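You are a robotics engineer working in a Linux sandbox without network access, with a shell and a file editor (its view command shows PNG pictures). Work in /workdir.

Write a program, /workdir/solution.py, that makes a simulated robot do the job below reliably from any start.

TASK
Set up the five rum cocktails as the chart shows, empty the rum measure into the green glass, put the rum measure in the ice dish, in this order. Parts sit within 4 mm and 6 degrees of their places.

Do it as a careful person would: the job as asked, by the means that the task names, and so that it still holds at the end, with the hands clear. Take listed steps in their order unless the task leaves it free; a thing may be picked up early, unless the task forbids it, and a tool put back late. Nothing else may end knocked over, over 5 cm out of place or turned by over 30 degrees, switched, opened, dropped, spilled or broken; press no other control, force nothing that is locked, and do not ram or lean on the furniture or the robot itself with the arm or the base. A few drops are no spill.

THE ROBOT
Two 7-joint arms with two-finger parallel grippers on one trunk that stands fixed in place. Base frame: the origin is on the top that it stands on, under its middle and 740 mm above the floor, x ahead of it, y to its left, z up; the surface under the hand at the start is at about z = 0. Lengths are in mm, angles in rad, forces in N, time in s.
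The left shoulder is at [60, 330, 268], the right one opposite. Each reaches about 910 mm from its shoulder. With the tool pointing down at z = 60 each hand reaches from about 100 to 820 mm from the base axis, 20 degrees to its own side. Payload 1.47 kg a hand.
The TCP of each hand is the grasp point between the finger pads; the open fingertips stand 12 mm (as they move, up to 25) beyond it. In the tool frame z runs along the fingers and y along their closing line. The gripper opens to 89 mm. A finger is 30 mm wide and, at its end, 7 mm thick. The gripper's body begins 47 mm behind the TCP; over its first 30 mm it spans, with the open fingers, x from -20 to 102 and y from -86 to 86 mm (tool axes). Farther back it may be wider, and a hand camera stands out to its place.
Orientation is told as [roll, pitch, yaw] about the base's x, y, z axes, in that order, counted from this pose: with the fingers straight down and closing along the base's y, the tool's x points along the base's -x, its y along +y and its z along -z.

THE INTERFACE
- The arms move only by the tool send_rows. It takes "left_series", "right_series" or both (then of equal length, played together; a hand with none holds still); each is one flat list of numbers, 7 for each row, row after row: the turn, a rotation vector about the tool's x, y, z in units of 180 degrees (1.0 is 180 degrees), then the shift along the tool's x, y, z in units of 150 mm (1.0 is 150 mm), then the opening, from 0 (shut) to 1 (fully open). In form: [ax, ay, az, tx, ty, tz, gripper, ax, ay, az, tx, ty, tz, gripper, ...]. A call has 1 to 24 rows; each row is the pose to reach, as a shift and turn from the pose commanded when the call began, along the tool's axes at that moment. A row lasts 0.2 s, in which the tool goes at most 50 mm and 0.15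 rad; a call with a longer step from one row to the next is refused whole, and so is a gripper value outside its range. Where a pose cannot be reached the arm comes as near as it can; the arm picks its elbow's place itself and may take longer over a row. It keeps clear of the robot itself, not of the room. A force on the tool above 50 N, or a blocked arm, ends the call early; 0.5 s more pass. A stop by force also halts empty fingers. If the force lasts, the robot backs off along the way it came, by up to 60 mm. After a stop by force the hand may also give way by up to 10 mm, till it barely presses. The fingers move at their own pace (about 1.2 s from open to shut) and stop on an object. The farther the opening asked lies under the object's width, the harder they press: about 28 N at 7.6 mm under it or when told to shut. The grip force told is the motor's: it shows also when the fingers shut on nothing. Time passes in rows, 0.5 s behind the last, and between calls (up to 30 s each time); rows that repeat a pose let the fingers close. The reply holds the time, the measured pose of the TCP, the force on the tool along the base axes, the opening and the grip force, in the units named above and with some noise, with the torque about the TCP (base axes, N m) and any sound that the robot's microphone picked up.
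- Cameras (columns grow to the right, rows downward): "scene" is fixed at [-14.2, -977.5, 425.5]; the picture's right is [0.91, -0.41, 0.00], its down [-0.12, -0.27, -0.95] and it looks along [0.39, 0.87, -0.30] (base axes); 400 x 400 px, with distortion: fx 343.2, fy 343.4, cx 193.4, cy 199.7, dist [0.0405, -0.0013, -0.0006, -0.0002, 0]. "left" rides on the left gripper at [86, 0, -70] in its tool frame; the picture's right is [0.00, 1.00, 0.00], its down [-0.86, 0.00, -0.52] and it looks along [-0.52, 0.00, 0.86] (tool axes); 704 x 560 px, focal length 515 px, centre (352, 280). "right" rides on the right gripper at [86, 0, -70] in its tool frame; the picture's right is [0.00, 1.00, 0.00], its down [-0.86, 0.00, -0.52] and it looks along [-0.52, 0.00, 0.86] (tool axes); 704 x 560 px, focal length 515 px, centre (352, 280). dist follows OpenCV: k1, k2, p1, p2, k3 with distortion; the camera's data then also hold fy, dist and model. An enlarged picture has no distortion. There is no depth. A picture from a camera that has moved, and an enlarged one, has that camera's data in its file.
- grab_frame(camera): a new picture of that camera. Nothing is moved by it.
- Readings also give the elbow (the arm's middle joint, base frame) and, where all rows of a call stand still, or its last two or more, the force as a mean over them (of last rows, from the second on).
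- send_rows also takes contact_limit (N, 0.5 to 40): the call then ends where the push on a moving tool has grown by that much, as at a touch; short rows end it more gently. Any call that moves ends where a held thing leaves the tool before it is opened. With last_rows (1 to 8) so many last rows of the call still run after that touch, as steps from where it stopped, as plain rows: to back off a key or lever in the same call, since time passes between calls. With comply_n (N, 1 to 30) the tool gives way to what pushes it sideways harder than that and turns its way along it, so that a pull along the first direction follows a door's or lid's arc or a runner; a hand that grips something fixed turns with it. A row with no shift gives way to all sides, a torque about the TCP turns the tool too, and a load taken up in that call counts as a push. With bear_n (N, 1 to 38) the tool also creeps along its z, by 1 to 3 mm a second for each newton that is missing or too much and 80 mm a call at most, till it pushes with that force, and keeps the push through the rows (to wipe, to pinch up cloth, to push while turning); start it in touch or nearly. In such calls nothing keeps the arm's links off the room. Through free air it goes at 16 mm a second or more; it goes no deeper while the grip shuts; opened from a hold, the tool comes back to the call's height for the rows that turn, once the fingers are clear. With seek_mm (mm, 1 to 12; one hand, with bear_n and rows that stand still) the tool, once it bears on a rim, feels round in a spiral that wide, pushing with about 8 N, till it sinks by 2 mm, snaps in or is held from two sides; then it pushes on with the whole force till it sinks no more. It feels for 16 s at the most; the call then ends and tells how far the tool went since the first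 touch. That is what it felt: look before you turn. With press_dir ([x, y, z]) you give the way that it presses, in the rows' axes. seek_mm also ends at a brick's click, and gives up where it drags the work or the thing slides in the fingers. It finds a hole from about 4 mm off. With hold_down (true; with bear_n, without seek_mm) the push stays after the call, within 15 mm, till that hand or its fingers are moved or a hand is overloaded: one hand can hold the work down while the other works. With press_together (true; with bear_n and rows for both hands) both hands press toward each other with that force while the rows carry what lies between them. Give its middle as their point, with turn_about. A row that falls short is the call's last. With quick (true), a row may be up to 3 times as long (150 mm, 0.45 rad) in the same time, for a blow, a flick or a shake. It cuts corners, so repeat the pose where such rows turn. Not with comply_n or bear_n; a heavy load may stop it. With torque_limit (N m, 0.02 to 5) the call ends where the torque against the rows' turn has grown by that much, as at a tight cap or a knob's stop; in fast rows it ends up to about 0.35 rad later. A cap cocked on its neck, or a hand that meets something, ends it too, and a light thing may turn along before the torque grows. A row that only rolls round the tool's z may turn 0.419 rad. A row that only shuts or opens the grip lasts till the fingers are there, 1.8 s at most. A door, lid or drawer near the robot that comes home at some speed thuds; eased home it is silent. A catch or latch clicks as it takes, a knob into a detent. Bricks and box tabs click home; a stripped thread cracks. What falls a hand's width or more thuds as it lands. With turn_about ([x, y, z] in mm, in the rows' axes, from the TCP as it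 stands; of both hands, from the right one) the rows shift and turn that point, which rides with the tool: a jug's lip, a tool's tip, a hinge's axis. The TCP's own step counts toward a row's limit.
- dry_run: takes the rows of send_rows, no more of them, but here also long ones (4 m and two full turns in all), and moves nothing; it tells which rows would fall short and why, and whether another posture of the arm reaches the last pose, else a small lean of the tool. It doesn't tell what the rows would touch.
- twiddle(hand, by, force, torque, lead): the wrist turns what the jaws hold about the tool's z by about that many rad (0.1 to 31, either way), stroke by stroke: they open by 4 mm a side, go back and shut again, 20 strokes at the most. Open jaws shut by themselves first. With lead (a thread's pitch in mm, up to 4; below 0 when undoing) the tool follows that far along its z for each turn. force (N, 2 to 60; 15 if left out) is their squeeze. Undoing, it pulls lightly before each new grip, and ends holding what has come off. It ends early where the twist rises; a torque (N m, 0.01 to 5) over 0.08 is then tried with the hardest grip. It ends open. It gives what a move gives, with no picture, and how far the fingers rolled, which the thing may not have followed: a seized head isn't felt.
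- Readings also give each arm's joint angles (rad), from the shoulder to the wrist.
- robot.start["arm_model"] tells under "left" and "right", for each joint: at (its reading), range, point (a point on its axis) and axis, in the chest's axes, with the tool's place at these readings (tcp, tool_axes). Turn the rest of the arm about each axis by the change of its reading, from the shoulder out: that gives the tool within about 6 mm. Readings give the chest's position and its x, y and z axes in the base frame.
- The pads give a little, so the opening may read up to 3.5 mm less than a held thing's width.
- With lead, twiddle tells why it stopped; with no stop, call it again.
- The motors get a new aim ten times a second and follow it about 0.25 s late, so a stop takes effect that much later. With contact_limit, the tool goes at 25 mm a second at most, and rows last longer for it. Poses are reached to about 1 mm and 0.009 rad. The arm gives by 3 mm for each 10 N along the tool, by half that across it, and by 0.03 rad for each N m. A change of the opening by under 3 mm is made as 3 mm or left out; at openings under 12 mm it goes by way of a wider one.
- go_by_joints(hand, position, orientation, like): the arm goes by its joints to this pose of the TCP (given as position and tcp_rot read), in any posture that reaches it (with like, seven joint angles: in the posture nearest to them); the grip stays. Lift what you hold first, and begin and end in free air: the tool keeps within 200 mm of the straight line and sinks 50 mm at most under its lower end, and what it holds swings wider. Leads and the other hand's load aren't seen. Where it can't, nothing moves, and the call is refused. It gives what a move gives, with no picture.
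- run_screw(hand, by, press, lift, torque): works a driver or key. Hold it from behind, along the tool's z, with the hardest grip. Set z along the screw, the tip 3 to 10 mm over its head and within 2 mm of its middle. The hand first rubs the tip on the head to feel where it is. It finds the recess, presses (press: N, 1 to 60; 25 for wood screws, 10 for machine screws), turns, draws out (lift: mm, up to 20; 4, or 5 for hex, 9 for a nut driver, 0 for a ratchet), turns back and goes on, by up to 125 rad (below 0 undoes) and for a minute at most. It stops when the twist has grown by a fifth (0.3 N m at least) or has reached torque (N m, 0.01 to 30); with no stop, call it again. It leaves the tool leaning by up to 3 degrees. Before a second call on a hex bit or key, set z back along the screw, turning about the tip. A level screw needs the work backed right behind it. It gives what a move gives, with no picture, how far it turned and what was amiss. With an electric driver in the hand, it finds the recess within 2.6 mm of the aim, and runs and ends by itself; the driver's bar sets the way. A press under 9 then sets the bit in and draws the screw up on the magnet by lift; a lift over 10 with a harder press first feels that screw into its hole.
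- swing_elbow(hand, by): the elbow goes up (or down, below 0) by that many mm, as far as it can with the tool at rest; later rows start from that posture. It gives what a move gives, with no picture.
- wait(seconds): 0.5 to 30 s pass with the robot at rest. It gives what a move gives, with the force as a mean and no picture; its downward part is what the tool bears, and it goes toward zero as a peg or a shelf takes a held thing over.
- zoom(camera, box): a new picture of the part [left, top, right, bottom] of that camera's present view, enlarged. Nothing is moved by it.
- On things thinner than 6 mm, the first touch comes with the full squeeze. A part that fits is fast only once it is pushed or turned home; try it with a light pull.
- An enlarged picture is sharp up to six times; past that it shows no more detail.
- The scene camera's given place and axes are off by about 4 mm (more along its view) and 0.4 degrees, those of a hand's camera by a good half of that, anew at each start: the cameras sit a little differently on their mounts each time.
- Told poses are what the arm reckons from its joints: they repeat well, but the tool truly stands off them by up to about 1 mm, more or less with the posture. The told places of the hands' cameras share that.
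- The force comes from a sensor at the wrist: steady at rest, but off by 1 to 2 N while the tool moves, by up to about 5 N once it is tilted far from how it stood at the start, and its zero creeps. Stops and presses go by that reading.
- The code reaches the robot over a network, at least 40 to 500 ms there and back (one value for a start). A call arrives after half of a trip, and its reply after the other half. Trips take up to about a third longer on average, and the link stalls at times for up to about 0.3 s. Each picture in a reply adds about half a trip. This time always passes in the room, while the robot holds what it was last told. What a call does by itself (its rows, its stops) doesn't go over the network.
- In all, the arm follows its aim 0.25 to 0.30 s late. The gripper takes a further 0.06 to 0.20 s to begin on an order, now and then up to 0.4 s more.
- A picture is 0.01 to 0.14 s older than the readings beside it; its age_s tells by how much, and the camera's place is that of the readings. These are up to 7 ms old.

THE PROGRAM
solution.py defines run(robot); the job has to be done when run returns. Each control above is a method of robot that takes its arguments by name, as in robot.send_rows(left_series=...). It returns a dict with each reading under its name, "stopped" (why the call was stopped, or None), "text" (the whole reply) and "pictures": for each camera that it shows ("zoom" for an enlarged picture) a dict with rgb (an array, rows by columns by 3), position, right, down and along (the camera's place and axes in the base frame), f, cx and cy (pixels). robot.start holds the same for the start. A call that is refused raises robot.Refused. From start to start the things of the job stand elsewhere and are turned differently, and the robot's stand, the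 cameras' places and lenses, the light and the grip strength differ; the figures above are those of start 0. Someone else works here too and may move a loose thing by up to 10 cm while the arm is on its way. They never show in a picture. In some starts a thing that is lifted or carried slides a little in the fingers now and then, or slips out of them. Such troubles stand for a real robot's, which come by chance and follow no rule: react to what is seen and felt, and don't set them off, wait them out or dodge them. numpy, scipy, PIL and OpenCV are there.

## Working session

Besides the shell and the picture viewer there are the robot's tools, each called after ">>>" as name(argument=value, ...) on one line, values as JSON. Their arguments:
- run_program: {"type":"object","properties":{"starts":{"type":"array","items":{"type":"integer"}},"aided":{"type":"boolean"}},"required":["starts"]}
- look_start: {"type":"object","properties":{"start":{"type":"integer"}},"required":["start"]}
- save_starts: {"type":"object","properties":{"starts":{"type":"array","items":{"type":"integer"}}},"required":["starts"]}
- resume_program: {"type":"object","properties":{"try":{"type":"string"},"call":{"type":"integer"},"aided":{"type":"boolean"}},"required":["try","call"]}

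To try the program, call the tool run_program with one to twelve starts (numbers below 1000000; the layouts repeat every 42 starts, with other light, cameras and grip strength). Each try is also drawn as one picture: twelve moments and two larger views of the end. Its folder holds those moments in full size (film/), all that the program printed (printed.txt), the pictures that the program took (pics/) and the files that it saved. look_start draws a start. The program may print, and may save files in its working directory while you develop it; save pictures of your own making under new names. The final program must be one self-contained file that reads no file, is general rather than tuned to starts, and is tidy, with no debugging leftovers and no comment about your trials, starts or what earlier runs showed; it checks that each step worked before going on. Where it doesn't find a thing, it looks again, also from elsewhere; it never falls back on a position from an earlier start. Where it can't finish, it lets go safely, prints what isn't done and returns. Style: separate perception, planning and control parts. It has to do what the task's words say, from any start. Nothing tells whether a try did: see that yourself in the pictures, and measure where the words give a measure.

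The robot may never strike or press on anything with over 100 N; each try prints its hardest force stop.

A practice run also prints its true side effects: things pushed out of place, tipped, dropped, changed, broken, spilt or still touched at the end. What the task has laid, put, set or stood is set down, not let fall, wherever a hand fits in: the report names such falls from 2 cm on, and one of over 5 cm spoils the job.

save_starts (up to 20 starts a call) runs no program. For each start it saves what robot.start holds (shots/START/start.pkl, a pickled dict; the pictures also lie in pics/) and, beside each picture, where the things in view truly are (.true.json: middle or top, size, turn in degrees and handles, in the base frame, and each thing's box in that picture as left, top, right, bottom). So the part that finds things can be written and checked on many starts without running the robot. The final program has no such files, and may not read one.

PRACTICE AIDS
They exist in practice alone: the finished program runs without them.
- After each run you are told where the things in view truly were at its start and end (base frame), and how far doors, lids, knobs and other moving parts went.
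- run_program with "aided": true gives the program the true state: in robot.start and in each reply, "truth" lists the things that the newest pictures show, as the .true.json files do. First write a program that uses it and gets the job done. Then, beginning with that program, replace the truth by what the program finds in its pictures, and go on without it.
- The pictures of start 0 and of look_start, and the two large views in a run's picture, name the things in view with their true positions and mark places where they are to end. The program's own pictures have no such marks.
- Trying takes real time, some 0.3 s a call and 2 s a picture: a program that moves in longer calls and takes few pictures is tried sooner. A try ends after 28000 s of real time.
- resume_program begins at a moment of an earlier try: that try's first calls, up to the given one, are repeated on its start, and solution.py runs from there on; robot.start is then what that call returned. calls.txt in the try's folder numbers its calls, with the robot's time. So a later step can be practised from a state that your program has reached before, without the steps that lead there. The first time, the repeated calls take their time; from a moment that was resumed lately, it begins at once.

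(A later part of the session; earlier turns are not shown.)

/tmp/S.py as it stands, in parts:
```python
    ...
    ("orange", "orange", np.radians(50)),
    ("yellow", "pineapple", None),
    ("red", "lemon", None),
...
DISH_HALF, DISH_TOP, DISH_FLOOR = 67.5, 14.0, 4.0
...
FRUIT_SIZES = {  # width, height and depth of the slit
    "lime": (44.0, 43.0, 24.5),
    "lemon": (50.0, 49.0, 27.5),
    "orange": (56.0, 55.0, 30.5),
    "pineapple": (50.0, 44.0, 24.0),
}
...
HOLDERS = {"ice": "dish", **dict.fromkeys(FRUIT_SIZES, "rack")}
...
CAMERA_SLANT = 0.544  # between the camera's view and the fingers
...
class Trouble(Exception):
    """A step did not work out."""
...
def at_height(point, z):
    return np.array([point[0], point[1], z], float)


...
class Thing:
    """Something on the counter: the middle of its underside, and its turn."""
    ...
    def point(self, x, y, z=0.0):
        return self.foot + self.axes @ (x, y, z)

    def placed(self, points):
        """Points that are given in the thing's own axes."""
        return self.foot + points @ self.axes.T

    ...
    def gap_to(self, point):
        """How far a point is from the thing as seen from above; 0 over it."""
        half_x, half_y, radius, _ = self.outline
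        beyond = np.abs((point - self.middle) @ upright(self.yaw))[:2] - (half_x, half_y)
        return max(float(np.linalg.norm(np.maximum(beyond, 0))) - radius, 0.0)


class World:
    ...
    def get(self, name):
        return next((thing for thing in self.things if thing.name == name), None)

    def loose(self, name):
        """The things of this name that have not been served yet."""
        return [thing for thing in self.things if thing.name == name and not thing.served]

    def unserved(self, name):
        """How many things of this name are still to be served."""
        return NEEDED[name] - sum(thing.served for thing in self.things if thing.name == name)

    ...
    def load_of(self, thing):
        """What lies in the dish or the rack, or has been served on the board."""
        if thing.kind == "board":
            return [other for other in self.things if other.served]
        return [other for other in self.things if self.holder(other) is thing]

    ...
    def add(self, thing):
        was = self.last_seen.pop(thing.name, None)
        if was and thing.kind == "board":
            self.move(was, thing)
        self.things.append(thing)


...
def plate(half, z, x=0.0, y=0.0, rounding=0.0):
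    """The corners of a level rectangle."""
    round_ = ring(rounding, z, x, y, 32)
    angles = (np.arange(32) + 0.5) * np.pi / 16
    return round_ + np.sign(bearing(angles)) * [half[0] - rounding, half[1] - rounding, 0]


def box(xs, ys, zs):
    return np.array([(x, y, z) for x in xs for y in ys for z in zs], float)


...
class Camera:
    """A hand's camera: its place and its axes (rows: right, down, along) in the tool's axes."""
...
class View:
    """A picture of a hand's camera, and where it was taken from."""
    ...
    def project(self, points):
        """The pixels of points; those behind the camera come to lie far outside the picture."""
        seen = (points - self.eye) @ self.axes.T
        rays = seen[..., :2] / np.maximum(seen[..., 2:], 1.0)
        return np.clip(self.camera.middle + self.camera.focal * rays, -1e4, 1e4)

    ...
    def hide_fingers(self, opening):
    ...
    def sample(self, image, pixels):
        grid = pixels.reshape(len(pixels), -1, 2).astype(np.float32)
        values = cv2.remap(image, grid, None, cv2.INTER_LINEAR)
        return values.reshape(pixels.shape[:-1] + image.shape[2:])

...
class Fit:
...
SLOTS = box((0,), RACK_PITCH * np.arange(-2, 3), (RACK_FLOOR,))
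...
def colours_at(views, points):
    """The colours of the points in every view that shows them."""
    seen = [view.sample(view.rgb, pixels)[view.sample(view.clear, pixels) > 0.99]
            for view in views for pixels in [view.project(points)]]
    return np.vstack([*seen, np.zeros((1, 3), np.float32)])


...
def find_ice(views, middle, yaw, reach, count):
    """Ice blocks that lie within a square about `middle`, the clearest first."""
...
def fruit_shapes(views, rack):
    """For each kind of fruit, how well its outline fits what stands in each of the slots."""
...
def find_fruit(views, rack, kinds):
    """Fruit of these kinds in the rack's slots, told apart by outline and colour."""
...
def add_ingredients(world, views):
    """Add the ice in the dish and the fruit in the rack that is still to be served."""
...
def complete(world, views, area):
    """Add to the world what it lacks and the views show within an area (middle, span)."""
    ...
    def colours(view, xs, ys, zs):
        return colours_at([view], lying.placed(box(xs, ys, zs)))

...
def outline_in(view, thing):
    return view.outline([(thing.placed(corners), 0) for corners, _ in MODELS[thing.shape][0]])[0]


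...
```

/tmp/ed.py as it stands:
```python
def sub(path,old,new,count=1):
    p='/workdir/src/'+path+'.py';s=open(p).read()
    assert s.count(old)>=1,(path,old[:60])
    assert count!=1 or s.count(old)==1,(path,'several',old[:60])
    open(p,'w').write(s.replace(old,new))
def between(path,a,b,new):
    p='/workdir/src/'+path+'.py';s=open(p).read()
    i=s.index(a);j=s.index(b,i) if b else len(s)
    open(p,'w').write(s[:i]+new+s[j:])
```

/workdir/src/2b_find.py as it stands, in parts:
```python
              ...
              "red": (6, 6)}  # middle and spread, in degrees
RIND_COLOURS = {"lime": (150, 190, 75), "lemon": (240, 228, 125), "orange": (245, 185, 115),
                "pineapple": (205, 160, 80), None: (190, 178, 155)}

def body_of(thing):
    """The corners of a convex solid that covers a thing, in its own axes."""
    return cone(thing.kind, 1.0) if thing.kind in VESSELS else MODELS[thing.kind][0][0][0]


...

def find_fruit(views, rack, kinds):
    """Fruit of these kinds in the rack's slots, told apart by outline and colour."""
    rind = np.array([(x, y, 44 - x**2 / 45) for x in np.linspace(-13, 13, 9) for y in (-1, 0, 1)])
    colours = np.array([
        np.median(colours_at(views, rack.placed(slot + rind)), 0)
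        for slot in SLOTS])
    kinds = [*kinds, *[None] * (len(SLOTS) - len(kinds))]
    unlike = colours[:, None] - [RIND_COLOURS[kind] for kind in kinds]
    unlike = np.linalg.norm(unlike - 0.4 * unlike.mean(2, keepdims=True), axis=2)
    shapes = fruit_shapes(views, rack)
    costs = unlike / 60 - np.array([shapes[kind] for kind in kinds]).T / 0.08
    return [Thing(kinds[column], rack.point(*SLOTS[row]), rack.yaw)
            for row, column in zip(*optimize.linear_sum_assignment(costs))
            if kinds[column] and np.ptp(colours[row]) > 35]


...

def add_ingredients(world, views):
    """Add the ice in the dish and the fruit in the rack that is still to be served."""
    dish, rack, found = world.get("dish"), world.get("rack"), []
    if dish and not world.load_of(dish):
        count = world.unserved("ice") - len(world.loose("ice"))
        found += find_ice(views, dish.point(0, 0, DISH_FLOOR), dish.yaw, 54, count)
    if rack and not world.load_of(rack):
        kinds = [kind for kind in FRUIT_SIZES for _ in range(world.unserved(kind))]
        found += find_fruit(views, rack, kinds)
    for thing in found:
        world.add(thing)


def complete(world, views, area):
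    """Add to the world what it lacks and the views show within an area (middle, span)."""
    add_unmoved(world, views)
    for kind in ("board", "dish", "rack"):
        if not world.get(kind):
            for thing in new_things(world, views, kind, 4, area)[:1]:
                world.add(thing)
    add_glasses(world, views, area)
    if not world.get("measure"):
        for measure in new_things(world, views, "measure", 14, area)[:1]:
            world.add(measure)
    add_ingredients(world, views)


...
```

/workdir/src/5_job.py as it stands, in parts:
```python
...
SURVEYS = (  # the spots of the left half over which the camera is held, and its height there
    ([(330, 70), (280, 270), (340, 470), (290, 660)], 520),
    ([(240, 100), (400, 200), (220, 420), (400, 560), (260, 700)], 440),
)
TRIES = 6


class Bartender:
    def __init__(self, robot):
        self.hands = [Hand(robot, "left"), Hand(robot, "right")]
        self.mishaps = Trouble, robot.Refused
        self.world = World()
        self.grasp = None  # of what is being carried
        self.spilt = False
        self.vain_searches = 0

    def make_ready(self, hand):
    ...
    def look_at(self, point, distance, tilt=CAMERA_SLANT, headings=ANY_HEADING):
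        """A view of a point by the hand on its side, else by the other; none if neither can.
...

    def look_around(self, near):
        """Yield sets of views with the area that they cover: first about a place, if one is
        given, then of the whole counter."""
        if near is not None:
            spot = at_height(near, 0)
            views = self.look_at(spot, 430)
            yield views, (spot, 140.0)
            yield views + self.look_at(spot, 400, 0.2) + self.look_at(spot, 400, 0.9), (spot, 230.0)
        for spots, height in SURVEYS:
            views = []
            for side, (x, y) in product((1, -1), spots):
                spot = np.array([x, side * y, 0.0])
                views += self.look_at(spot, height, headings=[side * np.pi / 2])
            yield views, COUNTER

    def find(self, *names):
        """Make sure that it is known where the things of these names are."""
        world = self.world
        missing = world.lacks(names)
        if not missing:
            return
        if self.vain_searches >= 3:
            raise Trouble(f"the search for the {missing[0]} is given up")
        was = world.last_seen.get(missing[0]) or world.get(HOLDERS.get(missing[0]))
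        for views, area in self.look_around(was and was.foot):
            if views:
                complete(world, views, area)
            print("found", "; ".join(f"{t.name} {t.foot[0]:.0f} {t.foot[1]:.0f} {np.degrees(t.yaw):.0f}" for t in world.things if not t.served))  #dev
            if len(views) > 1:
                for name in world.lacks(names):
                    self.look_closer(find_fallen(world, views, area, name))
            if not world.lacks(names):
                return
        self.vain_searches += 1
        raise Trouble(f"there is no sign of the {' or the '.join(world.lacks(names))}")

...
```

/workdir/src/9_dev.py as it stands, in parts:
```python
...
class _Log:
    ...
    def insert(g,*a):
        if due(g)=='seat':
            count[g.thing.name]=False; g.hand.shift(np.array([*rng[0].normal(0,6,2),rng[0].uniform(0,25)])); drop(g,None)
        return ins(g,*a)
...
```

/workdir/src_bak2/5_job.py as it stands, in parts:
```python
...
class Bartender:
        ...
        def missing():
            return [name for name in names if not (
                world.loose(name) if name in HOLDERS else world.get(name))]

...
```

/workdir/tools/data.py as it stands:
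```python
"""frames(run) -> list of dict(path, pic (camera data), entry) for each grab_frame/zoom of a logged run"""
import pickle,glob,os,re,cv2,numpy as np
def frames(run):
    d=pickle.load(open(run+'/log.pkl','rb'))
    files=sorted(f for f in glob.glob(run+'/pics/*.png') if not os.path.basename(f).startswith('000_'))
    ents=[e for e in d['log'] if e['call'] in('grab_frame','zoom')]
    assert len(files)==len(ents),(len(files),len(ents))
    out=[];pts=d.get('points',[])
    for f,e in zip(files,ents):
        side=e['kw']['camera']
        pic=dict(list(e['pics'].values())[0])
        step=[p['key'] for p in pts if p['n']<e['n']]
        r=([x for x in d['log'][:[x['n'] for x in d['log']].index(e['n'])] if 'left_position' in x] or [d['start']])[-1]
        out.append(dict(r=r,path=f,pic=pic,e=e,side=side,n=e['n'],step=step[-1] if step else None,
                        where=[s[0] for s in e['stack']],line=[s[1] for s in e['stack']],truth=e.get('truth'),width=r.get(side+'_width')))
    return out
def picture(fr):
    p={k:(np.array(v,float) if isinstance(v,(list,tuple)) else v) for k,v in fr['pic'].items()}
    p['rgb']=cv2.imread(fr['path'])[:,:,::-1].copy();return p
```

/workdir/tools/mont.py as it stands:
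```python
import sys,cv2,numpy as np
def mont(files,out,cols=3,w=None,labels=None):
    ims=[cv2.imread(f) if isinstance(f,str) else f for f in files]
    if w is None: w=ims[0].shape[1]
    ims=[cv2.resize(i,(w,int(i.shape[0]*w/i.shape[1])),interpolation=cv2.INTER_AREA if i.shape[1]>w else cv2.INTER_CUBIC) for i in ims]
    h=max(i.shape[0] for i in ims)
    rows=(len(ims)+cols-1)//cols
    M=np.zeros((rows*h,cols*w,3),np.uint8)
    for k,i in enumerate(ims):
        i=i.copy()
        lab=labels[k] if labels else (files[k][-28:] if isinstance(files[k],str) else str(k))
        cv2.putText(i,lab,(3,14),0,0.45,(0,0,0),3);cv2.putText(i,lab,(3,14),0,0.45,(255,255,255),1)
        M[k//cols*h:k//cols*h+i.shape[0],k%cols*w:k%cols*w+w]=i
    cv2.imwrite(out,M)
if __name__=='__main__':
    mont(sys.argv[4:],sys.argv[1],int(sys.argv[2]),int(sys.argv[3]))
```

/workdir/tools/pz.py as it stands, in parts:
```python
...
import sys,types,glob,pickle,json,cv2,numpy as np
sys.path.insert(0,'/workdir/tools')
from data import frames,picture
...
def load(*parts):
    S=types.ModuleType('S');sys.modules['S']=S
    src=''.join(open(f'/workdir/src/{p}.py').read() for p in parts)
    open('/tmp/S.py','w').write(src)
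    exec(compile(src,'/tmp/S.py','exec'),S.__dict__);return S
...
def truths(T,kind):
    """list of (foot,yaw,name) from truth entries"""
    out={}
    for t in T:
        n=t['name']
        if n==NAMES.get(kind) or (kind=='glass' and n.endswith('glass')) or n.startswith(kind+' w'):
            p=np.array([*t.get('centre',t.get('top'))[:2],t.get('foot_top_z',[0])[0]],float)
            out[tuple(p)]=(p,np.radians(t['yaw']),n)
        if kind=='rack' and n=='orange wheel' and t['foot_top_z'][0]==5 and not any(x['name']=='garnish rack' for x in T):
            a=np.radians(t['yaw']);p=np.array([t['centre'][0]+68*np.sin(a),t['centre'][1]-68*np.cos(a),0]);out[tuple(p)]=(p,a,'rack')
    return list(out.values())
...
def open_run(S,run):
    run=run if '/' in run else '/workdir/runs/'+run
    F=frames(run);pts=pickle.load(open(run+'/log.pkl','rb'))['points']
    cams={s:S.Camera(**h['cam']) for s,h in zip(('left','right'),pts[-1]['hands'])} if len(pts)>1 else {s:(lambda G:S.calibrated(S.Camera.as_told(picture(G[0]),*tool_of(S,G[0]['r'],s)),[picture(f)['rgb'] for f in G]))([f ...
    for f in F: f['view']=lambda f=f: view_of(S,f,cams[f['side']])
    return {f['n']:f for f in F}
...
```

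View /tmp/o.png

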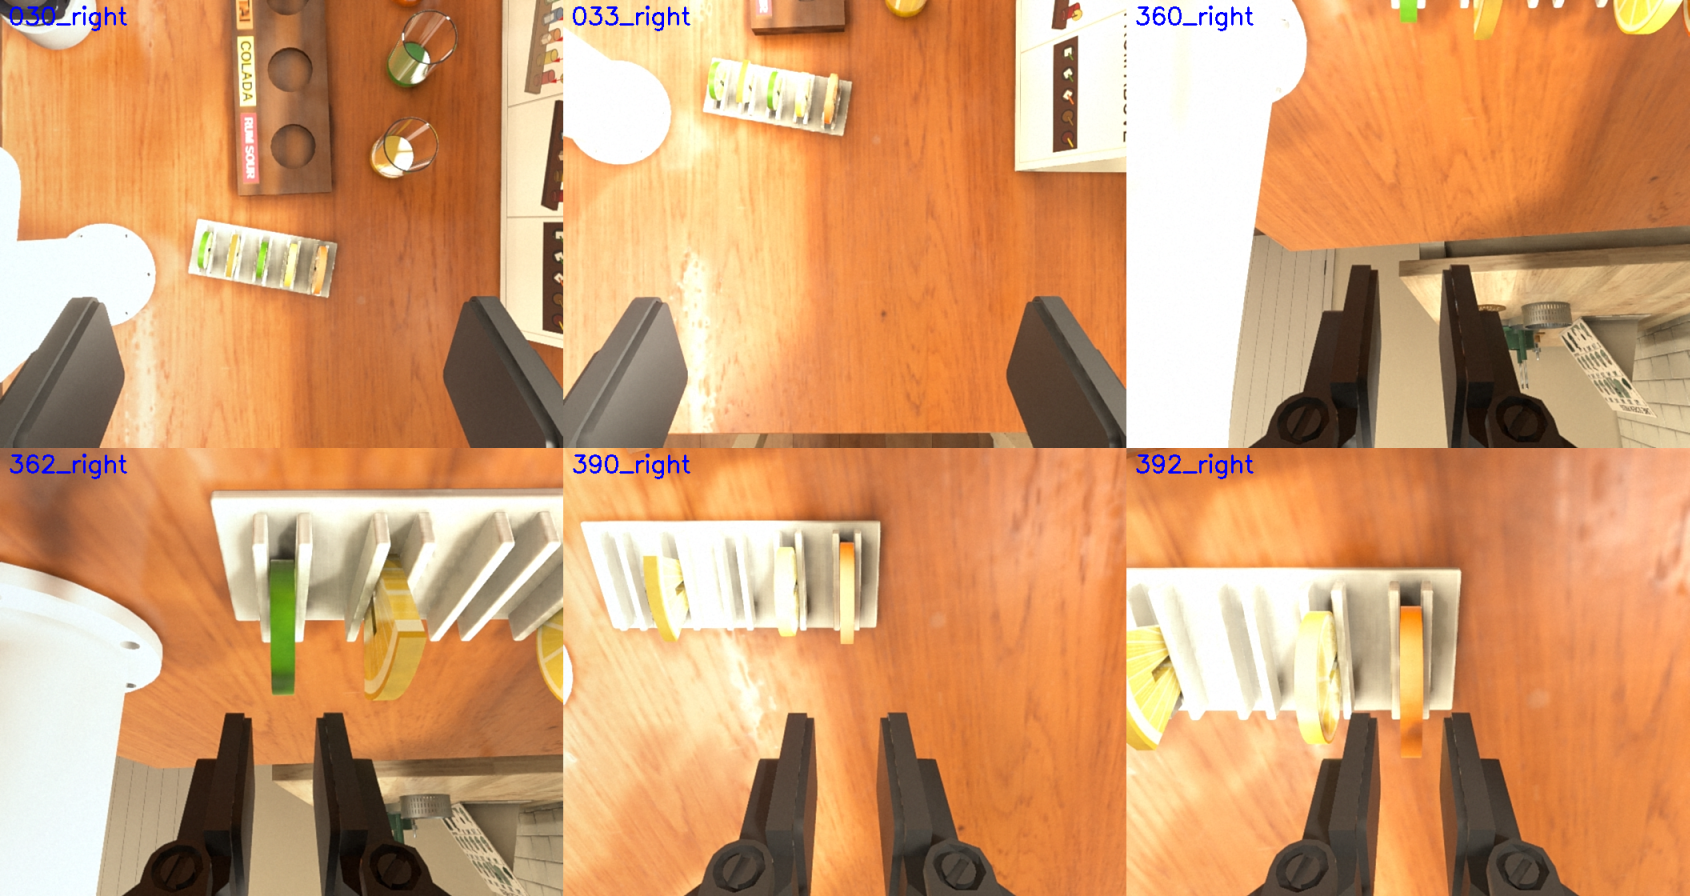

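```bash
cd /workdir && cat > /tmp/rackset.py <<'EOF'
"""collect views that show the rack, with the true slot contents"""
import sys;sys.path.insert(0,'/workdir/tools')
from pz import *
S=load('1_facts','2a_core','2b_find');S.print=lambda *a,**k:0
ORDER=['lime','pineapple','lime','lemon','orange']
out=[]
for run in sorted(glob.glob('/workdir/runs/0[34]*')):
    try:
        if not any(run.split('/')[-1].startswith(p) for p in('030','032','033','038','041','043','044','045')): continue
        F=open_run(S,run)
    except Exception as e: print(run,'skip',repr(e)[:60]);continue
    rack=None;slots=list(ORDER);n=0;survey=0
    for k,f in sorted(F.items()):
        T=f['truth'] or []
        fr=[t for t in T if t['name'].split()[0] in S.FRUIT_SIZES and t['name'].split()[-1] in('wheel','wedge')]
        R=truths(T,'rack')
        if R:
            p,a,_=R[0];rack=S.Thing('rack',S.at_height(p,0),a)
        if rack is None: continue
        v=f['view']()
        vis=np.mean(v.sample(v.clear,v.project(S.outline_in(v,rack)))>0.99)
        if vis<0.5: continue
        now=[None]*5
        for t in fr:
            q=(np.array(t['centre'])-rack.foot)@rack.axes
            if t['foot_top_z'][0]<8 and abs(q[0])<6 and abs(q[1])<75 and abs(q[1]/34-round(q[1]/34))<0.15: now[int(round(q[1]/34))+2]=t['name'].split()[0]
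        if 'insert' in f['where'] or 'bring' in f['where'] or 'inspect' in f['where']: continue
        out.append(dict(run=run.split('/')[-1],n=k,path=f['path'],cam=v.camera.__dict__,tcp=v.tcp,tool=v.tool,width=f['width'],rack=(rack.foot,rack.yaw),slots=now,where=f['where'],step=f['step']));n+=1
    print(run.split('/')[-1],n,end='; ',flush=True)
pickle.dump(out,open('/tmp/rackset.pkl','wb'));print(len(out))
EOF
time python3 /tmp/rackset.py
```

```text
030_start18 12; 030_start19 18; 030_start20 21; 030_start21 17; 030_start22 27; 030_start23 15; 032_start24 73; 032_start25 6; 032_start27 8; 032_start28 3; 033_start24 16; 033_start30 215; 033_start31 19; 033_start32 15; 033_start34 16; 033_start35 14; 038_start12 17; 038_start19 13; 038_start20 15; 038_start29 14; 038_start3 15; 038_start36 11; 038_start37 13; 038_start38 16; 038_start39 14; 038_start40 15; 038_start41 15; 041_start15 3; 041_start18 14; 041_start31 14; 041_start33 14; 041_start42 17; 041_start43 14; 041_start44 21; 041_start45 15; 041_start46 14; 041_start47 15; 043_start48 17; 043_start49 14; 043_start50 14; 043_start51 13; 043_start52 15; 043_start53 13; 043_start54 17; 043_start55 13; 043_start56 16; 043_start57 13; 044_start58 3; 044_start59 8; 044_start60 5; 044_start61 3; 044_start62 3; 044_start63 4; 045_start100 13; 045_start101 17; 045_start102 17; 045_start105 15; 045_start69 15; 045_start71 13; 045_start78 11; 045_start86 20; 045_start92 14; 045_start98 3; 1103
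real	2m0.746s
user	1m54.249s
sys	0m3.359s
```

```bash
cd /workdir && cat > /tmp/rt.py <<'EOF'
import sys;sys.path.insert(0,'/workdir/tools')
from pz import *
from collections import Counter,defaultdict
S=load('1_facts','2a_core','2b_find');S.print=lambda *a,**k:0
D=pickle.load(open('/tmp/rackset.pkl','rb'))
D=[d for d in D if d['run'] not in('033_start30','032_start24')]
def unaided(run,n,width,rack,slots,where):
    p=glob.glob(f'/workdir/runs/{run}/pics/{n:03d}_*.png')[0];j=json.load(open(p[:-4]+'.json'))
    A=np.array([j[k] for k in('right','down','along')]);s,c=np.sin(S.CAMERA_SLANT),np.cos(S.CAMERA_SLANT)
    C=np.array([[0,1,0],[-c,0,-s],[-s,0,c]]);tool=A.T@C;tcp=np.array(j['position'])-tool@S.CAMERA_PLACE
    return dict(run=run,n=n,path=p,cam=dict(place=S.CAMERA_PLACE,axes=C,focal=j['f'],middle=np.array([j['cx'],j['cy']])-0.5),tcp=tcp,tool=tool,width=width,rack=rack,slots=slots,where=where,step=('x',n>100))
R=(np.array([256.,-311,0]),np.radians(-100));ALL=['lime','pineapple','lime','lemon','orange'];L=[None,None,None,'lemon',None]
D+=[unaided('048_start238',n,88.9,R,ALL,['look_around']) for n in(25,30,33)]
D+=[unaided('048_start238',n,88.9,R,L,['look_around']) for n in(458,490,513,536)]
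D+=[unaided('048_start238',n,18,R,L,['grip']) for n in(466,468,498,500,521,523,544,546,575,577,686,688)]
D+=[unaided('048_start238',n,18,R,[None,'pineapple',None,'lemon','orange'],['grip']) for n in(390,392)]
def view(d,gain=1.0):
    im=cv2.imread(d['path'])[:,:,::-1].astype(np.float32)
    v=S.View(np.clip(im*gain,0,255),S.Camera(**d['cam']),d['tcp'],d['tool']);v.hide_fingers(d['width']);return v
def groups():
    G=defaultdict(list)
    for d in D:
        if 'look_around' in d['where'] and all(d['slots']) or ('look_around' in d['where'] and d['step'] and d['step'][0]=='place_glass'): G[(d['run'],'survey')].append(d)
        elif 'look_around' in d['where']: G[(d['run'],'far',d['n'])].append(d)
        elif 'grip' in d['where'] and any(d['slots']) and (d['step'][0] in('garnish','x')): G[(d['run'],'close',d['n'])].append(d)
    return G
def rack_of(ds): return S.Thing('rack',*ds[-1]['rack'])
def slots_of(found,rack):
    o=[None]*5
    for t in found: o[int(round(((t.foot-rack.foot)@rack.axes)[1]/34))+2]=t.kind
    return o
if __name__=='__main__':
    G=groups();print(Counter(k[1] for k in G))
    for gain in map(float,sys.argv[1:]):
        res=Counter()
        for k,ds in G.items():
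            true=ALL if k[1]=='survey' else ds[0]['slots']
            if k[1]=='survey' and ds[0]['slots'][0]=='orange': true=ALL[::-1]
            rack=rack_of(ds);V=[view(d,gain) for d in ds]
            got=slots_of(S.find_fruit(V,rack,[x for x in true if x]),rack)
            r='ok' if got==true else 'missed' if all(g in(None,t) for g,t in zip(got,true)) else 'wrong'
            res[k[1],r]+=1
            if r!='ok' and (gain==1 or k[1]=='survey'): print(gain,k,r,[str(x)[:3] for x in true],[str(x)[:3] for x in got])
        print(gain,sorted(res.items()),flush=True)
EOF
time python3 /tmp/rt.py 1.0 | tail -70
```

```text
Counter({'close': 424, 'survey': 62, 'far': 4})
1.0 ('033_start24', 'close', 298) wrong ['lim', 'pin', 'Non', 'lem', 'ora'] ['lim', 'pin', 'ora', 'Non', 'Non']
1.0 ('033_start31', 'close', 448) wrong ['lim', 'pin', 'Non', 'lem', 'ora'] ['lim', 'pin', 'ora', 'Non', 'Non']
1.0 ('033_start32', 'close', 440) wrong ['lim', 'pin', 'Non', 'lem', 'ora'] ['lim', 'pin', 'ora', 'Non', 'Non']
1.0 ('033_start34', 'close', 450) wrong ['lim', 'pin', 'Non', 'lem', 'ora'] ['lim', 'pin', 'ora', 'Non', 'Non']
1.0 ('038_start12', 'close', 340) wrong ['lim', 'pin', 'Non', 'lem', 'ora'] ['lim', 'pin', 'ora', 'lem', 'Non']
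1.0 ('038_start19', 'close', 341) wrong ['lim', 'pin', 'Non', 'lem', 'ora'] ['lim', 'pin', 'ora', 'Non', 'Non']
1.0 ('038_start20', 'close', 315) wrong ['lim', 'pin', 'Non', 'lem', 'ora'] ['lim', 'pin', 'ora', 'lem', 'Non']
1.0 ('038_start29', 'close', 339) wrong ['lim', 'pin', 'Non', 'lem', 'ora'] ['lim', 'pin', 'ora', 'Non', 'Non']
1.0 ('038_start3', 'close', 326) wrong ['lim', 'pin', 'Non', 'lem', 'ora'] ['lim', 'pin', 'ora', 'Non', 'Non']
1.0 ('038_start36', 'close', 310) missed ['lim', 'pin', 'Non', 'lem', 'ora'] ['lim', 'Non', 'Non', 'lem', 'ora']
1.0 ('038_start36', 'close', 312) wrong ['lim', 'pin', 'Non', 'lem', 'ora'] ['lim', 'pin', 'ora', 'Non', 'Non']
1.0 ('038_start37', 'close', 326) wrong ['lim', 'pin', 'Non', 'lem', 'ora'] ['lim', 'pin', 'ora', 'Non', 'Non']
1.0 ('038_start38', 'close', 369) wrong ['lim', 'pin', 'Non', 'lem', 'ora'] ['lim', 'pin', 'ora', 'Non', 'Non']
1.0 ('038_start38', 'close', 399) missed ['Non', 'pin', 'Non', 'lem', 'ora'] ['Non', 'pin', 'Non', 'Non', 'ora']
1.0 ('038_start38', 'close', 451) missed ['Non', 'Non', 'Non', 'lem', 'Non'] ['Non', 'Non', 'Non', 'Non', 'Non']
1.0 ('038_start39', 'close', 334) wrong ['lim', 'pin', 'Non', 'lem', 'ora'] ['lim', 'pin', 'ora', 'Non', 'Non']
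1.0 ('038_start40', 'close', 320) wrong ['lim', 'pin', 'Non', 'lem', 'ora'] ['lim', 'pin', 'ora', 'lem', 'Non']
1.0 ('038_start41', 'close', 350) wrong ['lim', 'pin', 'Non', 'lem', 'ora'] ['lim', 'pin', 'ora', 'Non', 'Non']
1.0 ('041_start18', 'close', 293) missed ['lim', 'pin', 'lim', 'lem', 'ora'] ['lim', 'pin', 'lim', 'Non', 'Non']
1.0 ('041_start31', 'close', 327) wrong ['lim', 'pin', 'Non', 'lem', 'ora'] ['lim', 'pin', 'ora', 'Non', 'Non']
1.0 ('041_start31', 'close', 358) wrong ['Non', 'pin', 'Non', 'lem', 'ora'] ['Non', 'Non', 'pin', 'lem', 'ora']
1.0 ('041_start33', 'close', 308) wrong ['lim', 'pin', 'lim', 'lem', 'ora'] ['lim', 'ora', 'lim', 'lem', 'pin']
1.0 ('041_start33', 'close', 336) wrong ['lim', 'pin', 'Non', 'lem', 'ora'] ['lim', 'pin', 'ora', 'Non', 'Non']
1.0 ('041_start42', 'close', 322) wrong ['lim', 'pin', 'Non', 'lem', 'ora'] ['lim', 'pin', 'ora', 'Non', 'Non']
1.0 ('041_start43', 'close', 296) missed ['lim', 'pin', 'lim', 'lem', 'ora'] ['lim', 'pin', 'lim', 'lem', 'Non']
1.0 ('041_start44', 'close', 330) wrong ['lim', 'pin', 'Non', 'lem', 'ora'] ['lim', 'pin', 'ora', 'Non', 'Non']
1.0 ('041_start44', 'close', 389) wrong ['Non', 'pin', 'Non', 'lem', 'Non'] ['pin', 'lem', 'Non', 'Non', 'Non']
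1.0 ('041_start45', 'close', 312) wrong ['lim', 'pin', 'Non', 'lem', 'ora'] ['lim', 'pin', 'ora', 'Non', 'Non']
1.0 ('041_start46', 'close', 318) wrong ['lim', 'pin', 'Non', 'lem', 'ora'] ['lim', 'pin', 'ora', 'Non', 'Non']
1.0 ('041_start47', 'close', 319) wrong ['lim', 'pin', 'Non', 'lem', 'ora'] ['lim', 'pin', 'ora', 'Non', 'Non']
1.0 ('041_start47', 'close', 344) wrong ['Non', 'pin', 'Non', 'lem', 'ora'] ['Non', 'Non', 'pin', 'lem', 'ora']
1.0 ('043_start48', 'close', 314) wrong ['lim', 'pin', 'Non', 'lem', 'ora'] ['lim', 'pin', 'ora', 'Non', 'Non']
1.0 ('043_start49', 'close', 319) wrong ['lim', 'pin', 'Non', 'lem', 'ora'] ['lim', 'pin', 'ora', 'lem', 'Non']
1.0 ('043_start50', 'close', 376) wrong ['lim', 'pin', 'Non', 'lem', 'ora'] ['lim', 'pin', 'ora', 'Non', 'Non']
1.0 ('043_start51', 'close', 314) wrong ['lim', 'pin', 'Non', 'lem', 'ora'] ['lim', 'pin', 'ora', 'Non', 'Non']
1.0 ('043_start52', 'close', 339) missed ['lim', 'pin', 'lim', 'lem', 'ora'] ['lim', 'pin', 'lim', 'Non', 'Non']
1.0 ('043_start53', 'close', 310) wrong ['lim', 'pin', 'Non', 'lem', 'ora'] ['lim', 'pin', 'ora', 'lem', 'Non']
1.0 ('043_start54', 'close', 341) wrong ['lim', 'pin', 'Non', 'lem', 'ora'] ['lim', 'pin', 'ora', 'lem', 'Non']
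1.0 ('043_start55', 'close', 297) missed ['lim', 'pin', 'lim', 'lem', 'ora'] ['lim', 'pin', 'lim', 'lem', 'Non']
1.0 ('043_start56', 'close', 323) wrong ['lim', 'pin', 'Non', 'lem', 'ora'] ['lim', 'pin', 'ora', 'Non', 'Non']
1.0 ('043_start57', 'close', 325) missed ['lim', 'pin', 'Non', 'lem', 'ora'] ['lim', 'pin', 'Non', 'lem', 'Non']
1.0 ('045_start100', 'close', 303) missed ['lim', 'pin', 'lim', 'lem', 'ora'] ['lim', 'pin', 'Non', 'lem', 'ora']
1.0 ('045_start100', 'close', 334) wrong ['lim', 'pin', 'Non', 'lem', 'ora'] ['lim', 'pin', 'ora', 'Non', 'Non']
1.0 ('045_start100', 'close', 363) missed ['Non', 'pin', 'Non', 'lem', 'ora'] ['Non', 'Non', 'Non', 'lem', 'ora']
1.0 ('045_start101', 'close', 388) wrong ['lim', 'pin', 'Non', 'lem', 'ora'] ['lim', 'pin', 'ora', 'Non', 'Non']
1.0 ('045_start102', 'close', 342) missed ['lim', 'pin', 'lim', 'lem', 'ora'] ['lim', 'pin', 'lim', 'Non', 'Non']
1.0 ('045_start102', 'close', 402) wrong ['Non', 'pin', 'Non', 'lem', 'ora'] ['Non', 'Non', 'pin', 'lem', 'ora']
1.0 ('045_start105', 'close', 307) wrong ['lim', 'pin', 'Non', 'lem', 'ora'] ['lim', 'pin', 'ora', 'lem', 'Non']
1.0 ('045_start69', 'close', 301) wrong ['lim', 'pin', 'Non', 'lem', 'ora'] ['lim', 'pin', 'ora', 'lem', 'Non']
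1.0 ('045_start71', 'close', 313) wrong ['lim', 'pin', 'Non', 'lem', 'ora'] ['lim', 'pin', 'ora', 'Non', 'Non']
1.0 ('045_start78', 'close', 339) wrong ['lim', 'pin', 'Non', 'lem', 'ora'] ['lim', 'pin', 'ora', 'Non', 'Non']
1.0 ('045_start86', 'close', 335) wrong ['lim', 'pin', 'Non', 'lem', 'ora'] ['lim', 'pin', 'ora', 'Non', 'Non']
1.0 ('045_start92', 'close', 350) wrong ['lim', 'pin', 'Non', 'lem', 'ora'] ['lim', 'pin', 'ora', 'Non', 'Non']
1.0 ('048_start238', 'survey') missed ['lim', 'pin', 'lim', 'lem', 'ora'] ['lim', 'pin', 'lim', 'Non', 'ora']
1.0 ('048_start238', 'far', 458) wrong ['Non', 'Non', 'Non', 'lem', 'Non'] ['Non', 'Non', 'lem', 'Non', 'Non']
1.0 ('048_start238', 'far', 490) wrong ['Non', 'Non', 'Non', 'lem', 'Non'] ['Non', 'Non', 'lem', 'Non', 'Non']
1.0 ('048_start238', 'far', 513) wrong ['Non', 'Non', 'Non', 'lem', 'Non'] ['Non', 'Non', 'lem', 'Non', 'Non']
1.0 ('048_start238', 'far', 536) wrong ['Non', 'Non', 'Non', 'lem', 'Non'] ['Non', 'Non', 'lem', 'Non', 'Non']
1.0 ('048_start238', 'close', 575) wrong ['Non', 'Non', 'Non', 'lem', 'Non'] ['Non', 'Non', 'lem', 'Non', 'Non']
1.0 ('048_start238', 'close', 686) wrong ['Non', 'Non', 'Non', 'lem', 'Non'] ['Non', 'Non', 'lem', 'Non', 'Non']
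1.0 ('048_start238', 'close', 688) missed ['Non', 'Non', 'Non', 'lem', 'Non'] ['Non', 'Non', 'Non', 'Non', 'Non']
1.0 ('048_start238', 'close', 390) missed ['Non', 'pin', 'Non', 'lem', 'ora'] ['Non', 'pin', 'Non', 'Non', 'ora']
1.0 ('048_start238', 'close', 392) wrong ['Non', 'pin', 'Non', 'lem', 'ora'] ['Non', 'lem', 'Non', 'Non', 'ora']
1.0 [(('close', 'missed'), 13), (('close', 'ok'), 366), (('close', 'wrong'), 45), (('far', 'wrong'), 4), (('survey', 'missed'), 1), (('survey', 'ok'), 61)]
real	0m29.973s
user	0m29.766s
sys	0m0.312s
```

```bash
cd /workdir && cat > /tmp/rt2.py <<'EOF'
import sys;sys.path.insert(0,'/tmp')
from rt import *
G=groups()
# whole-rack views only: surveys, far views, and the first (high) grip view when it shows the entire rack
def whole(v,rack):
    P=rack.placed(np.vstack([S.SLOTS+[x,0,44] for x in(-20,20)]+[S.plate(S.RACK_HALF,5)]))
    return np.all(v.sample(v.clear,v.project(P))>0.99)
out=[]
for k,ds in G.items():
    true=ALL if k[1]=='survey' else ds[0]['slots']
    if k[1]=='survey' and ds[0]['slots'][0]=='orange': true=ALL[::-1]
    rack=rack_of(ds)
    if k[1]=='close' and not whole(view(ds[0]),rack): continue
    out.append((k,ds,true))
    if k[1]=='survey':
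        for d in ds:
            if whole(view(d),rack): out.append(((k[0],'single',d['n']),[d],true))
pickle.dump(out,open('/tmp/rg.pkl','wb'));print(Counter(k[1] for k,_,_ in out))
pts=np.array([(x,y,42-x**2/24) for x in np.linspace(-19,19,15) for y in(-1.5,0,1.5)])
for gain in(1.0,1.3):
  St=defaultdict(list)
  for k,ds,true in out:
    rack=rack_of(ds);V=[view(d,gain) for d in ds]
    for slot,t in zip(S.SLOTS,true):
        c=S.colours_at(V,rack.placed(slot+pts))[:-1]
        if len(c)<10: continue
        p=np.ptp(c,axis=1);top=np.median(c[p>=np.quantile(p,0.6)],0)
        h,s,v=cv2.cvtColor(top[None,None].astype(np.float32)/255,cv2.COLOR_RGB2HSV)[0,0]
        St[k[1] if k[1]!='far' else 'single',str(t)].append([np.median(p),np.ptp(top),h,s,*top])
  for key in sorted(St):
    a=np.array(St[key]);q=lambda i:' '.join(f'{x:4.0f}' for x in np.quantile(a[:,i],[0,.03,.5,.97,1]))
    print(gain,f'{key[0]:7}{key[1]:10}{len(a):4}','med',q(0),'| top',q(1),'| hue',q(2),'| rgb',np.median(a[:,4:],0).round())
EOF
time python3 /tmp/rt2.py
```

```text
Counter({'close': 223, 'single': 134, 'survey': 62, 'far': 4})
1.0 close  None       421 med    0    6   37  145  166 | top    1   16   53  159  179 | hue   16   21   33   58  204 | rgb [212. 171. 141.]
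1.0 close  lemon      223 med    7   52  112  170  183 | top   20   77  147  193  201 | hue   30   41   52   60   64 | rgb [238. 216.  88.]
1.0 close  lime       161 med   31   51  108  149  157 | top   64   77  120  160  170 | hue   51   61   81   87   89 | rgb [127. 168.  43.]
1.0 close  orange     137 med   61   81  138  189  199 | top   70   95  165  208  223 | hue   24   26   31   40   55 | rgb [228. 147.  58.]
1.0 close  pineapple  173 med   70   89  131  162  175 | top   76   97  136  169  179 | hue   32   34   38   46   48 | rgb [211. 162.  72.]
1.0 single None        16 med    1    3   42   47   47 | top    8   15   45   53   54 | hue   36   37   41   48   51 | rgb [206. 191. 160.]
1.0 single lemon      138 med   11   26  112  172  189 | top   33   67  143  185  207 | hue   40   46   53   60   62 | rgb [242. 224.  96.]
1.0 single lime       268 med   55   82  114  142  165 | top   82   99  129  154  182 | hue   71   76   82   87   88 | rgb [135. 182.  52.]
1.0 single orange     134 med   67   76  119  167  194 | top   85   96  142  188  202 | hue   27   28   32   42   51 | rgb [239. 172.  88.]
1.0 single pineapple  134 med   25   89  126  157  166 | top   84  110  135  163  171 | hue   35   35   39   44   60 | rgb [214. 165.  75.]
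1.0 survey lemon       62 med   22   62  117  171  175 | top   72   86  147  192  199 | hue   44   48   52   58   60 | rgb [242. 223.  96.]
1.0 survey lime       124 med   77   86  113  136  156 | top   84  104  129  160  182 | hue   73   76   82   86   88 | rgb [136. 183.  54.]
1.0 survey orange      62 med   74   80  120  163  180 | top   92  100  148  189  195 | hue   28   28   32   40   42 | rgb [240. 169.  89.]
1.0 survey pineapple   62 med   83   97  126  153  157 | top   95  113  137  164  170 | hue   34   35   39   43   49 | rgb [217. 168.  77.]
1.3 close  None       421 med    0    0   26  153  184 | top    0    0   60  168  194 | hue    0    0   35   60   69 | rgb [254. 210. 172.]
1.3 close  lemon      223 med    0    2   94  194  205 | top    0   42  139  214  221 | hue    0   38   60   60   60 | rgb [255. 255. 112.]
1.3 close  lime       161 med   41   67  134  179  185 | top   84  100  157  200  204 | hue   52   64   81   87   89 | rgb [165. 216.  54.]
1.3 close  orange     137 med    3   57  142  206  219 | top   15   77  173  240  243 | hue   23   27   37   60   60 | rgb [255. 189.  75.]
1.3 close  pineapple  173 med   63  111  149  169  182 | top   99  125  157  178  187 | hue   32   34   41   56   60 | rgb [255. 203.  90.]
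1.3 single None        16 med    0    0   40   57   57 | top    0    3   47   67   69 | hue   36   37   50   60   60 | rgb [255. 247. 208.]
1.3 single lemon      138 med    0    0   97  170  186 | top    0    7  130  193  210 | hue    0   46   60   60   60 | rgb [255. 255. 125.]
1.3 single lime       268 med    6  101  144  168  178 | top   59  122  166  191  202 | hue   60   74   81   87   88 | rgb [174. 236.  66.]
1.3 single orange     134 med   19   41  115  175  183 | top   52   69  140  195  211 | hue   27   29   45   60   60 | rgb [255. 221. 115.]
1.3 single pineapple  134 med    4   98  145  171  174 | top   39  121  155  177  185 | hue   35   35   42   60   60 | rgb [255. 208.  96.]
1.3 survey lemon       62 med    0   27   92  159  166 | top   18   65  131  187  200 | hue   50   51   60   60   60 | rgb [255. 255. 124.]
1.3 survey lime       124 med   78  109  143  168  173 | top  109  135  165  187  191 | hue   66   75   81   86   87 | rgb [174. 235.  67.]
1.3 survey orange      62 med   41   51  108  163  167 | top   69   84  141  185  196 | hue   29   30   43   60   60 | rgb [255. 211. 114.]
1.3 survey pineapple   62 med   58   97  145  167  172 | top  104  124  158  176  181 | hue   35   36   41   54   60 | rgb [255. 201.  93.]
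real	0m30.812s
user	0m28.613s
sys	0m2.320s
```

```bash
cd /workdir && cat > /tmp/rt3.py <<'EOF'
import sys;sys.path.insert(0,'/tmp')
from rt import *
import os
from scipy import optimize
out=pickle.load(open('/tmp/rg.pkl','rb'))
old=np.array([(x, y, 44 - x**2 / 45) for x in np.linspace(-13, 13, 9) for y in (-1, 0, 1)])
pts=np.array([(x,y,42-x**2/24) for x in np.linspace(-19,19,15) for y in(-1.5,0,1.5)])
feat=[]
for gain in(1.0,1.25,0.7):
  for k,ds,true in out:
    rack=rack_of(ds);V=[view(d,gain) for d in ds]
    o=np.array([np.median(S.colours_at(V,rack.placed(s+old)),0) for s in S.SLOTS])
    raw=[]
    for s in S.SLOTS:
        P=rack.placed(s+pts);C=[];M=[]
        for v in V:
            px=v.project(P);ok=v.sample(v.clear,px)>0.99
            b=P+(P-v.eye)*(P[:,2:]-5)/(v.eye-P)[:,2:]
            C.append(v.sample(v.rgb,px)[ok]);M.append(np.array([rack.gap_to(p)==0 for p in b])[ok])
        raw.append((np.vstack(C),np.concatenate(M)))
    feat.append(dict(k=k,gain=gain,true=true,old=o,raw=raw,shapes=S.fruit_shapes(V,rack)))
pickle.dump(feat,open('/tmp/rf.pkl','wb'))
EOF
time python3 /tmp/rt3.py
cat > /tmp/rt4.py <<'EOF'
import pickle,numpy as np
from collections import Counter
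from scipy import optimize
F=pickle.load(open('/tmp/rf.pkl','rb'))
OLD={"lime": (150, 190, 75), "lemon": (240, 228, 125), "orange": (245, 185, 115),"pineapple": (205, 160, 80), None: (190, 178, 155)}
NEW={"lime": (135, 182, 52), "lemon": (242, 224, 96), "orange": (239, 170, 88),"pineapple": (215, 166, 76), None: (205, 195, 170)}
def top(c,q):
    if not len(c): return np.zeros(3)
    p=np.ptp(c,axis=1);return np.median(c[p>=np.quantile(p,q)],0)
def decide(f,colours,ref,thr,a=60,b=0.08,m=0.4):
    kinds=[x for x in f['true'] if x];kinds+=[None]*(5-len(kinds))
    u=colours[:,None]-[ref[k] for k in kinds];u=np.linalg.norm(u-m*u.mean(2,keepdims=True),axis=2)
    c=u/a-np.array([f['shapes'][k] for k in kinds]).T/b
    return [kinds[j] if np.ptp(colours[i])>thr else None for i,j in zip(*optimize.linear_sum_assignment(c))]
def score(name,fn,show=False):
    R=Counter()
    for f in F:
        g=fn(f);t=f['true']
        r='ok' if g==t else 'missed' if all(x in(None,y) for x,y in zip(g,t)) else 'wrong'
        if r!='ok':
            R[f['gain'],f['k'][1],r[0]]+=1
            if show and f['gain']==1: print('  ',f['k'],[str(x)[:3] for x in t],[str(x)[:3] for x in g])
    print(f'{name:28}',' | '.join(f'{g}: '+' '.join(f"{s[:3]} {R[g,s,'m']}/{R[g,s,'w']}" for s in('survey','single','far','close')) for g in(1.0,1.25,0.7)))
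if __name__=='__main__':
  score('old',lambda f:decide(f,f['old'],OLD,35))
  for q in(0.4,0.6,0.8):
    for mask in(0,1):
        for f in F: f['c']=np.array([top(c[m] if mask else c,q) for c,m in f['raw']])
        for b in(0.08,0.16):
            score(f'q{q} mask{mask} b{b}',lambda f:decide(f,f['c'],NEW,35,b=b))
EOF
python3 /tmp/rt4.py
```

```text
old                          1.0: sur 1/0 sin 1/0 far 0/4 clo 5/1 | 1.25: sur 4/0 sin 9/4 far 0/4 clo 19/4 | 0.7: sur 1/0 sin 2/2 far 4/0 clo 10/3
q0.4 mask0 b0.08             1.0: sur 0/0 sin 1/0 far 0/4 clo 1/1 | 1.25: sur 1/0 sin 4/5 far 0/4 clo 6/5 | 0.7: sur 1/0 sin 1/2 far 4/0 clo 6/0
q0.4 mask0 b0.16             1.0: sur 0/0 sin 1/0 far 0/4 clo 1/1 | 1.25: sur 1/0 sin 4/3 far 0/4 clo 5/9 | 0.7: sur 1/0 sin 1/2 far 4/0 clo 5/1
q0.4 mask1 b0.08             1.0: sur 0/0 sin 1/0 far 0/4 clo 2/0 | 1.25: sur 1/0 sin 4/5 far 0/4 clo 8/4 | 0.7: sur 1/0 sin 1/2 far 4/0 clo 7/0
q0.4 mask1 b0.16             1.0: sur 0/0 sin 1/0 far 0/4 clo 2/0 | 1.25: sur 1/0 sin 4/3 far 0/4 clo 7/5 | 0.7: sur 1/0 sin 1/2 far 4/0 clo 6/0
q0.6 mask0 b0.08             1.0: sur 0/0 sin 1/0 far 0/4 clo 1/1 | 1.25: sur 1/0 sin 2/4 far 0/4 clo 4/5 | 0.7: sur 0/0 sin 1/2 far 4/0 clo 4/1
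q0.6 mask0 b0.16             1.0: sur 0/0 sin 1/0 far 0/4 clo 1/2 | 1.25: sur 1/0 sin 2/2 far 0/4 clo 3/7 | 0.7: sur 0/0 sin 1/2 far 4/0 clo 4/2
q0.6 mask1 b0.08             1.0: sur 0/0 sin 1/0 far 0/4 clo 2/0 | 1.25: sur 1/0 sin 2/4 far 0/4 clo 5/3 | 0.7: sur 0/0 sin 1/2 far 4/0 clo 6/0
q0.6 mask1 b0.16             1.0: sur 0/0 sin 1/0 far 0/4 clo 2/0 | 1.25: sur 1/0 sin 2/2 far 0/4 clo 5/3 | 0.7: sur 0/0 sin 1/2 far 4/0 clo 5/0
q0.8 mask0 b0.08             1.0: sur 0/0 sin 0/0 far 0/4 clo 1/1 | 1.25: sur 0/0 sin 0/4 far 0/4 clo 2/3 | 0.7: sur 0/0 sin 0/2 far 3/1 clo 2/1
q0.8 mask0 b0.16             1.0: sur 0/0 sin 0/0 far 0/4 clo 1/1 | 1.25: sur 0/0 sin 0/3 far 0/4 clo 2/5 | 0.7: sur 0/0 sin 0/2 far 3/1 clo 2/2
q0.8 mask1 b0.08             1.0: sur 0/0 sin 0/0 far 0/4 clo 2/0 | 1.25: sur 0/0 sin 0/4 far 0/4 clo 3/2 | 0.7: sur 0/0 sin 0/2 far 3/1 clo 4/0
q0.8 mask1 b0.16             1.0: sur 0/0 sin 0/0 far 0/4 clo 2/0 | 1.25: sur 0/0 sin 0/3 far 0/4 clo 3/3 | 0.7: sur 0/0 sin 0/2 far 3/1 clo 3/0
real	1m26.165s
user	1m25.358s
sys	0m0.880s
```

```bash
cd /workdir && cp -r src src_bak9 && cat > /tmp/e2.py <<'EOF'
import sys; sys.path.insert(0,'/tmp')
from ed import *
between('2b_find','RIND_COLOURS = ','\n\n\ndef body_of','''RIND_COLOURS = {"lime": (135, 182, 52), "lemon": (242, 224, 96), "orange": (239, 170, 88),
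                "pineapple": (215, 166, 76), None: (205, 195, 170)}''')
between('2b_find','def find_fruit(','    kinds = [*kinds, *[None]','''def rind_colour(views, rack, slot):
    """The colour of what stands in a slot, by its most vivid spots: glare whitens the others."""
    arc = np.array([(x, y, 42 - x**2 / 24) for x in np.linspace(-19, 19, 15) for y in (-1.5, 0, 1.5)])
    colours = colours_at(views, rack.placed(slot + arc))
    vividness = np.ptp(colours, axis=1)
    return np.median(colours[vividness >= np.quantile(vividness, 0.75)], 0)


def find_fruit(views, rack, kinds):
    """Fruit of these kinds in the rack's slots, told apart by outline and colour."""
    colours = np.array([rind_colour(views, rack, slot) for slot in SLOTS])
''')
sub('2b_find','''    arc = np.array([(x, y, 42 - x**2 / 24) for x in np.linspace(-19, 19, 15) for y in (-1.5, 0, 1.5)])
''','''    arc = box(np.linspace(-19, 19, 15), (-1.5, 0, 1.5), (42,))
    arc[:, 2] -= arc[:, 0] ** 2 / 24
''')
between('2b_find','def add_ingredients(','def complete(','''def add_ice_blocks(world, views):
    dish = world.get("dish")
    if dish and not world.load_of(dish):
        count = world.unserved("ice") - len(world.loose("ice"))
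        for block in find_ice(views, dish.point(0, 0, DISH_FLOOR), dish.yaw, 54, count):
            world.add(block)


def add_fruit(world, views):
    """If a piece is missing from the rack, all are told apart anew. One view is not enough for
    that: an empty slot looks much like a pale slice seen edge on."""
    rack = world.get("rack")
    kinds = [kind for kind in FRUIT_SIZES for _ in range(world.unserved(kind))]
    if rack and len(views) > 1 and len(world.load_of(rack)) < len(kinds):
        known, found = world.load_of(rack), find_fruit(views, rack, kinds)
        if len(found) > len(known):
            world.things = [thing for thing in world.things if thing not in known]
            for fruit in found:
                world.add(fruit)


''')
sub('2b_find','''    add_ingredients(world, views)
''','''    add_ice_blocks(world, views)
    add_fruit(world, views)
''')
sub('5_job','''TRIES = 6
''','''VIEWPOINTS = (  # for a search about one place: the camera's distance and the hand's tilt
    (430, CAMERA_SLANT), (400, 0.2), (400, 0.9), (300, 0.1), (330, 0.7),
)
TRIES = 6
''')
sub('5_job','''        self.vain_searches = 0
''','''        self.searches = Counter()  # by the name of what was missing
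        self.vain_searches = 0
''')
between('5_job','    def look_around(','        for spots, height in SURVEYS','''    def look_around(self, near, repeats):
        """Yield sets of views with the area that they cover: first about a place, if one is
        given, then of the whole counter. A repeated search begins from another viewpoint."""
        if near is not None:
            spot = at_height(near, 0)
            first, second, third = np.roll(VIEWPOINTS, -repeats, 0)[:3]
            views = self.look_at(spot, *first)
            yield views, (spot, 140.0)
            yield views + self.look_at(spot, *second) + self.look_at(spot, *third), (spot, 230.0)
''')
sub('5_job','''        if self.vain_searches >= 3:
            raise Trouble(f"the search for the {missing[0]} is given up")
        was = world.last_seen.get(missing[0]) or world.get(HOLDERS.get(missing[0]))
        for views, area in self.look_around(was and was.foot):
''','''        first = missing[0]
        if self.vain_searches >= 3:
            raise Trouble(f"the search for the {first} is given up")
        was = world.last_seen.get(first) or world.get(HOLDERS.get(first))
        self.searches[first] += 1
        for views, area in self.look_around(was and was.foot, self.searches[first] - 1):
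''')
EOF
python3 /tmp/e2.py && python3 - <<'EOF'
import sys;sys.path.insert(0,'/tmp')
from rt import *
out=pickle.load(open('/tmp/rg.pkl','rb'))
for gain in(1.0,1.25,0.7):
    R=Counter()
    for k,ds,true in out:
        if k[1]!='survey': continue
        rack=rack_of(ds);got=slots_of(S.find_fruit([view(d,gain) for d in ds],rack,[x for x in true if x]),rack)
        R[got==true]+=1
    print(gain,R)
EOF
```

```text
1.0 Counter({True: 62})
1.25 Counter({True: 62})
0.7 Counter({True: 62})
```

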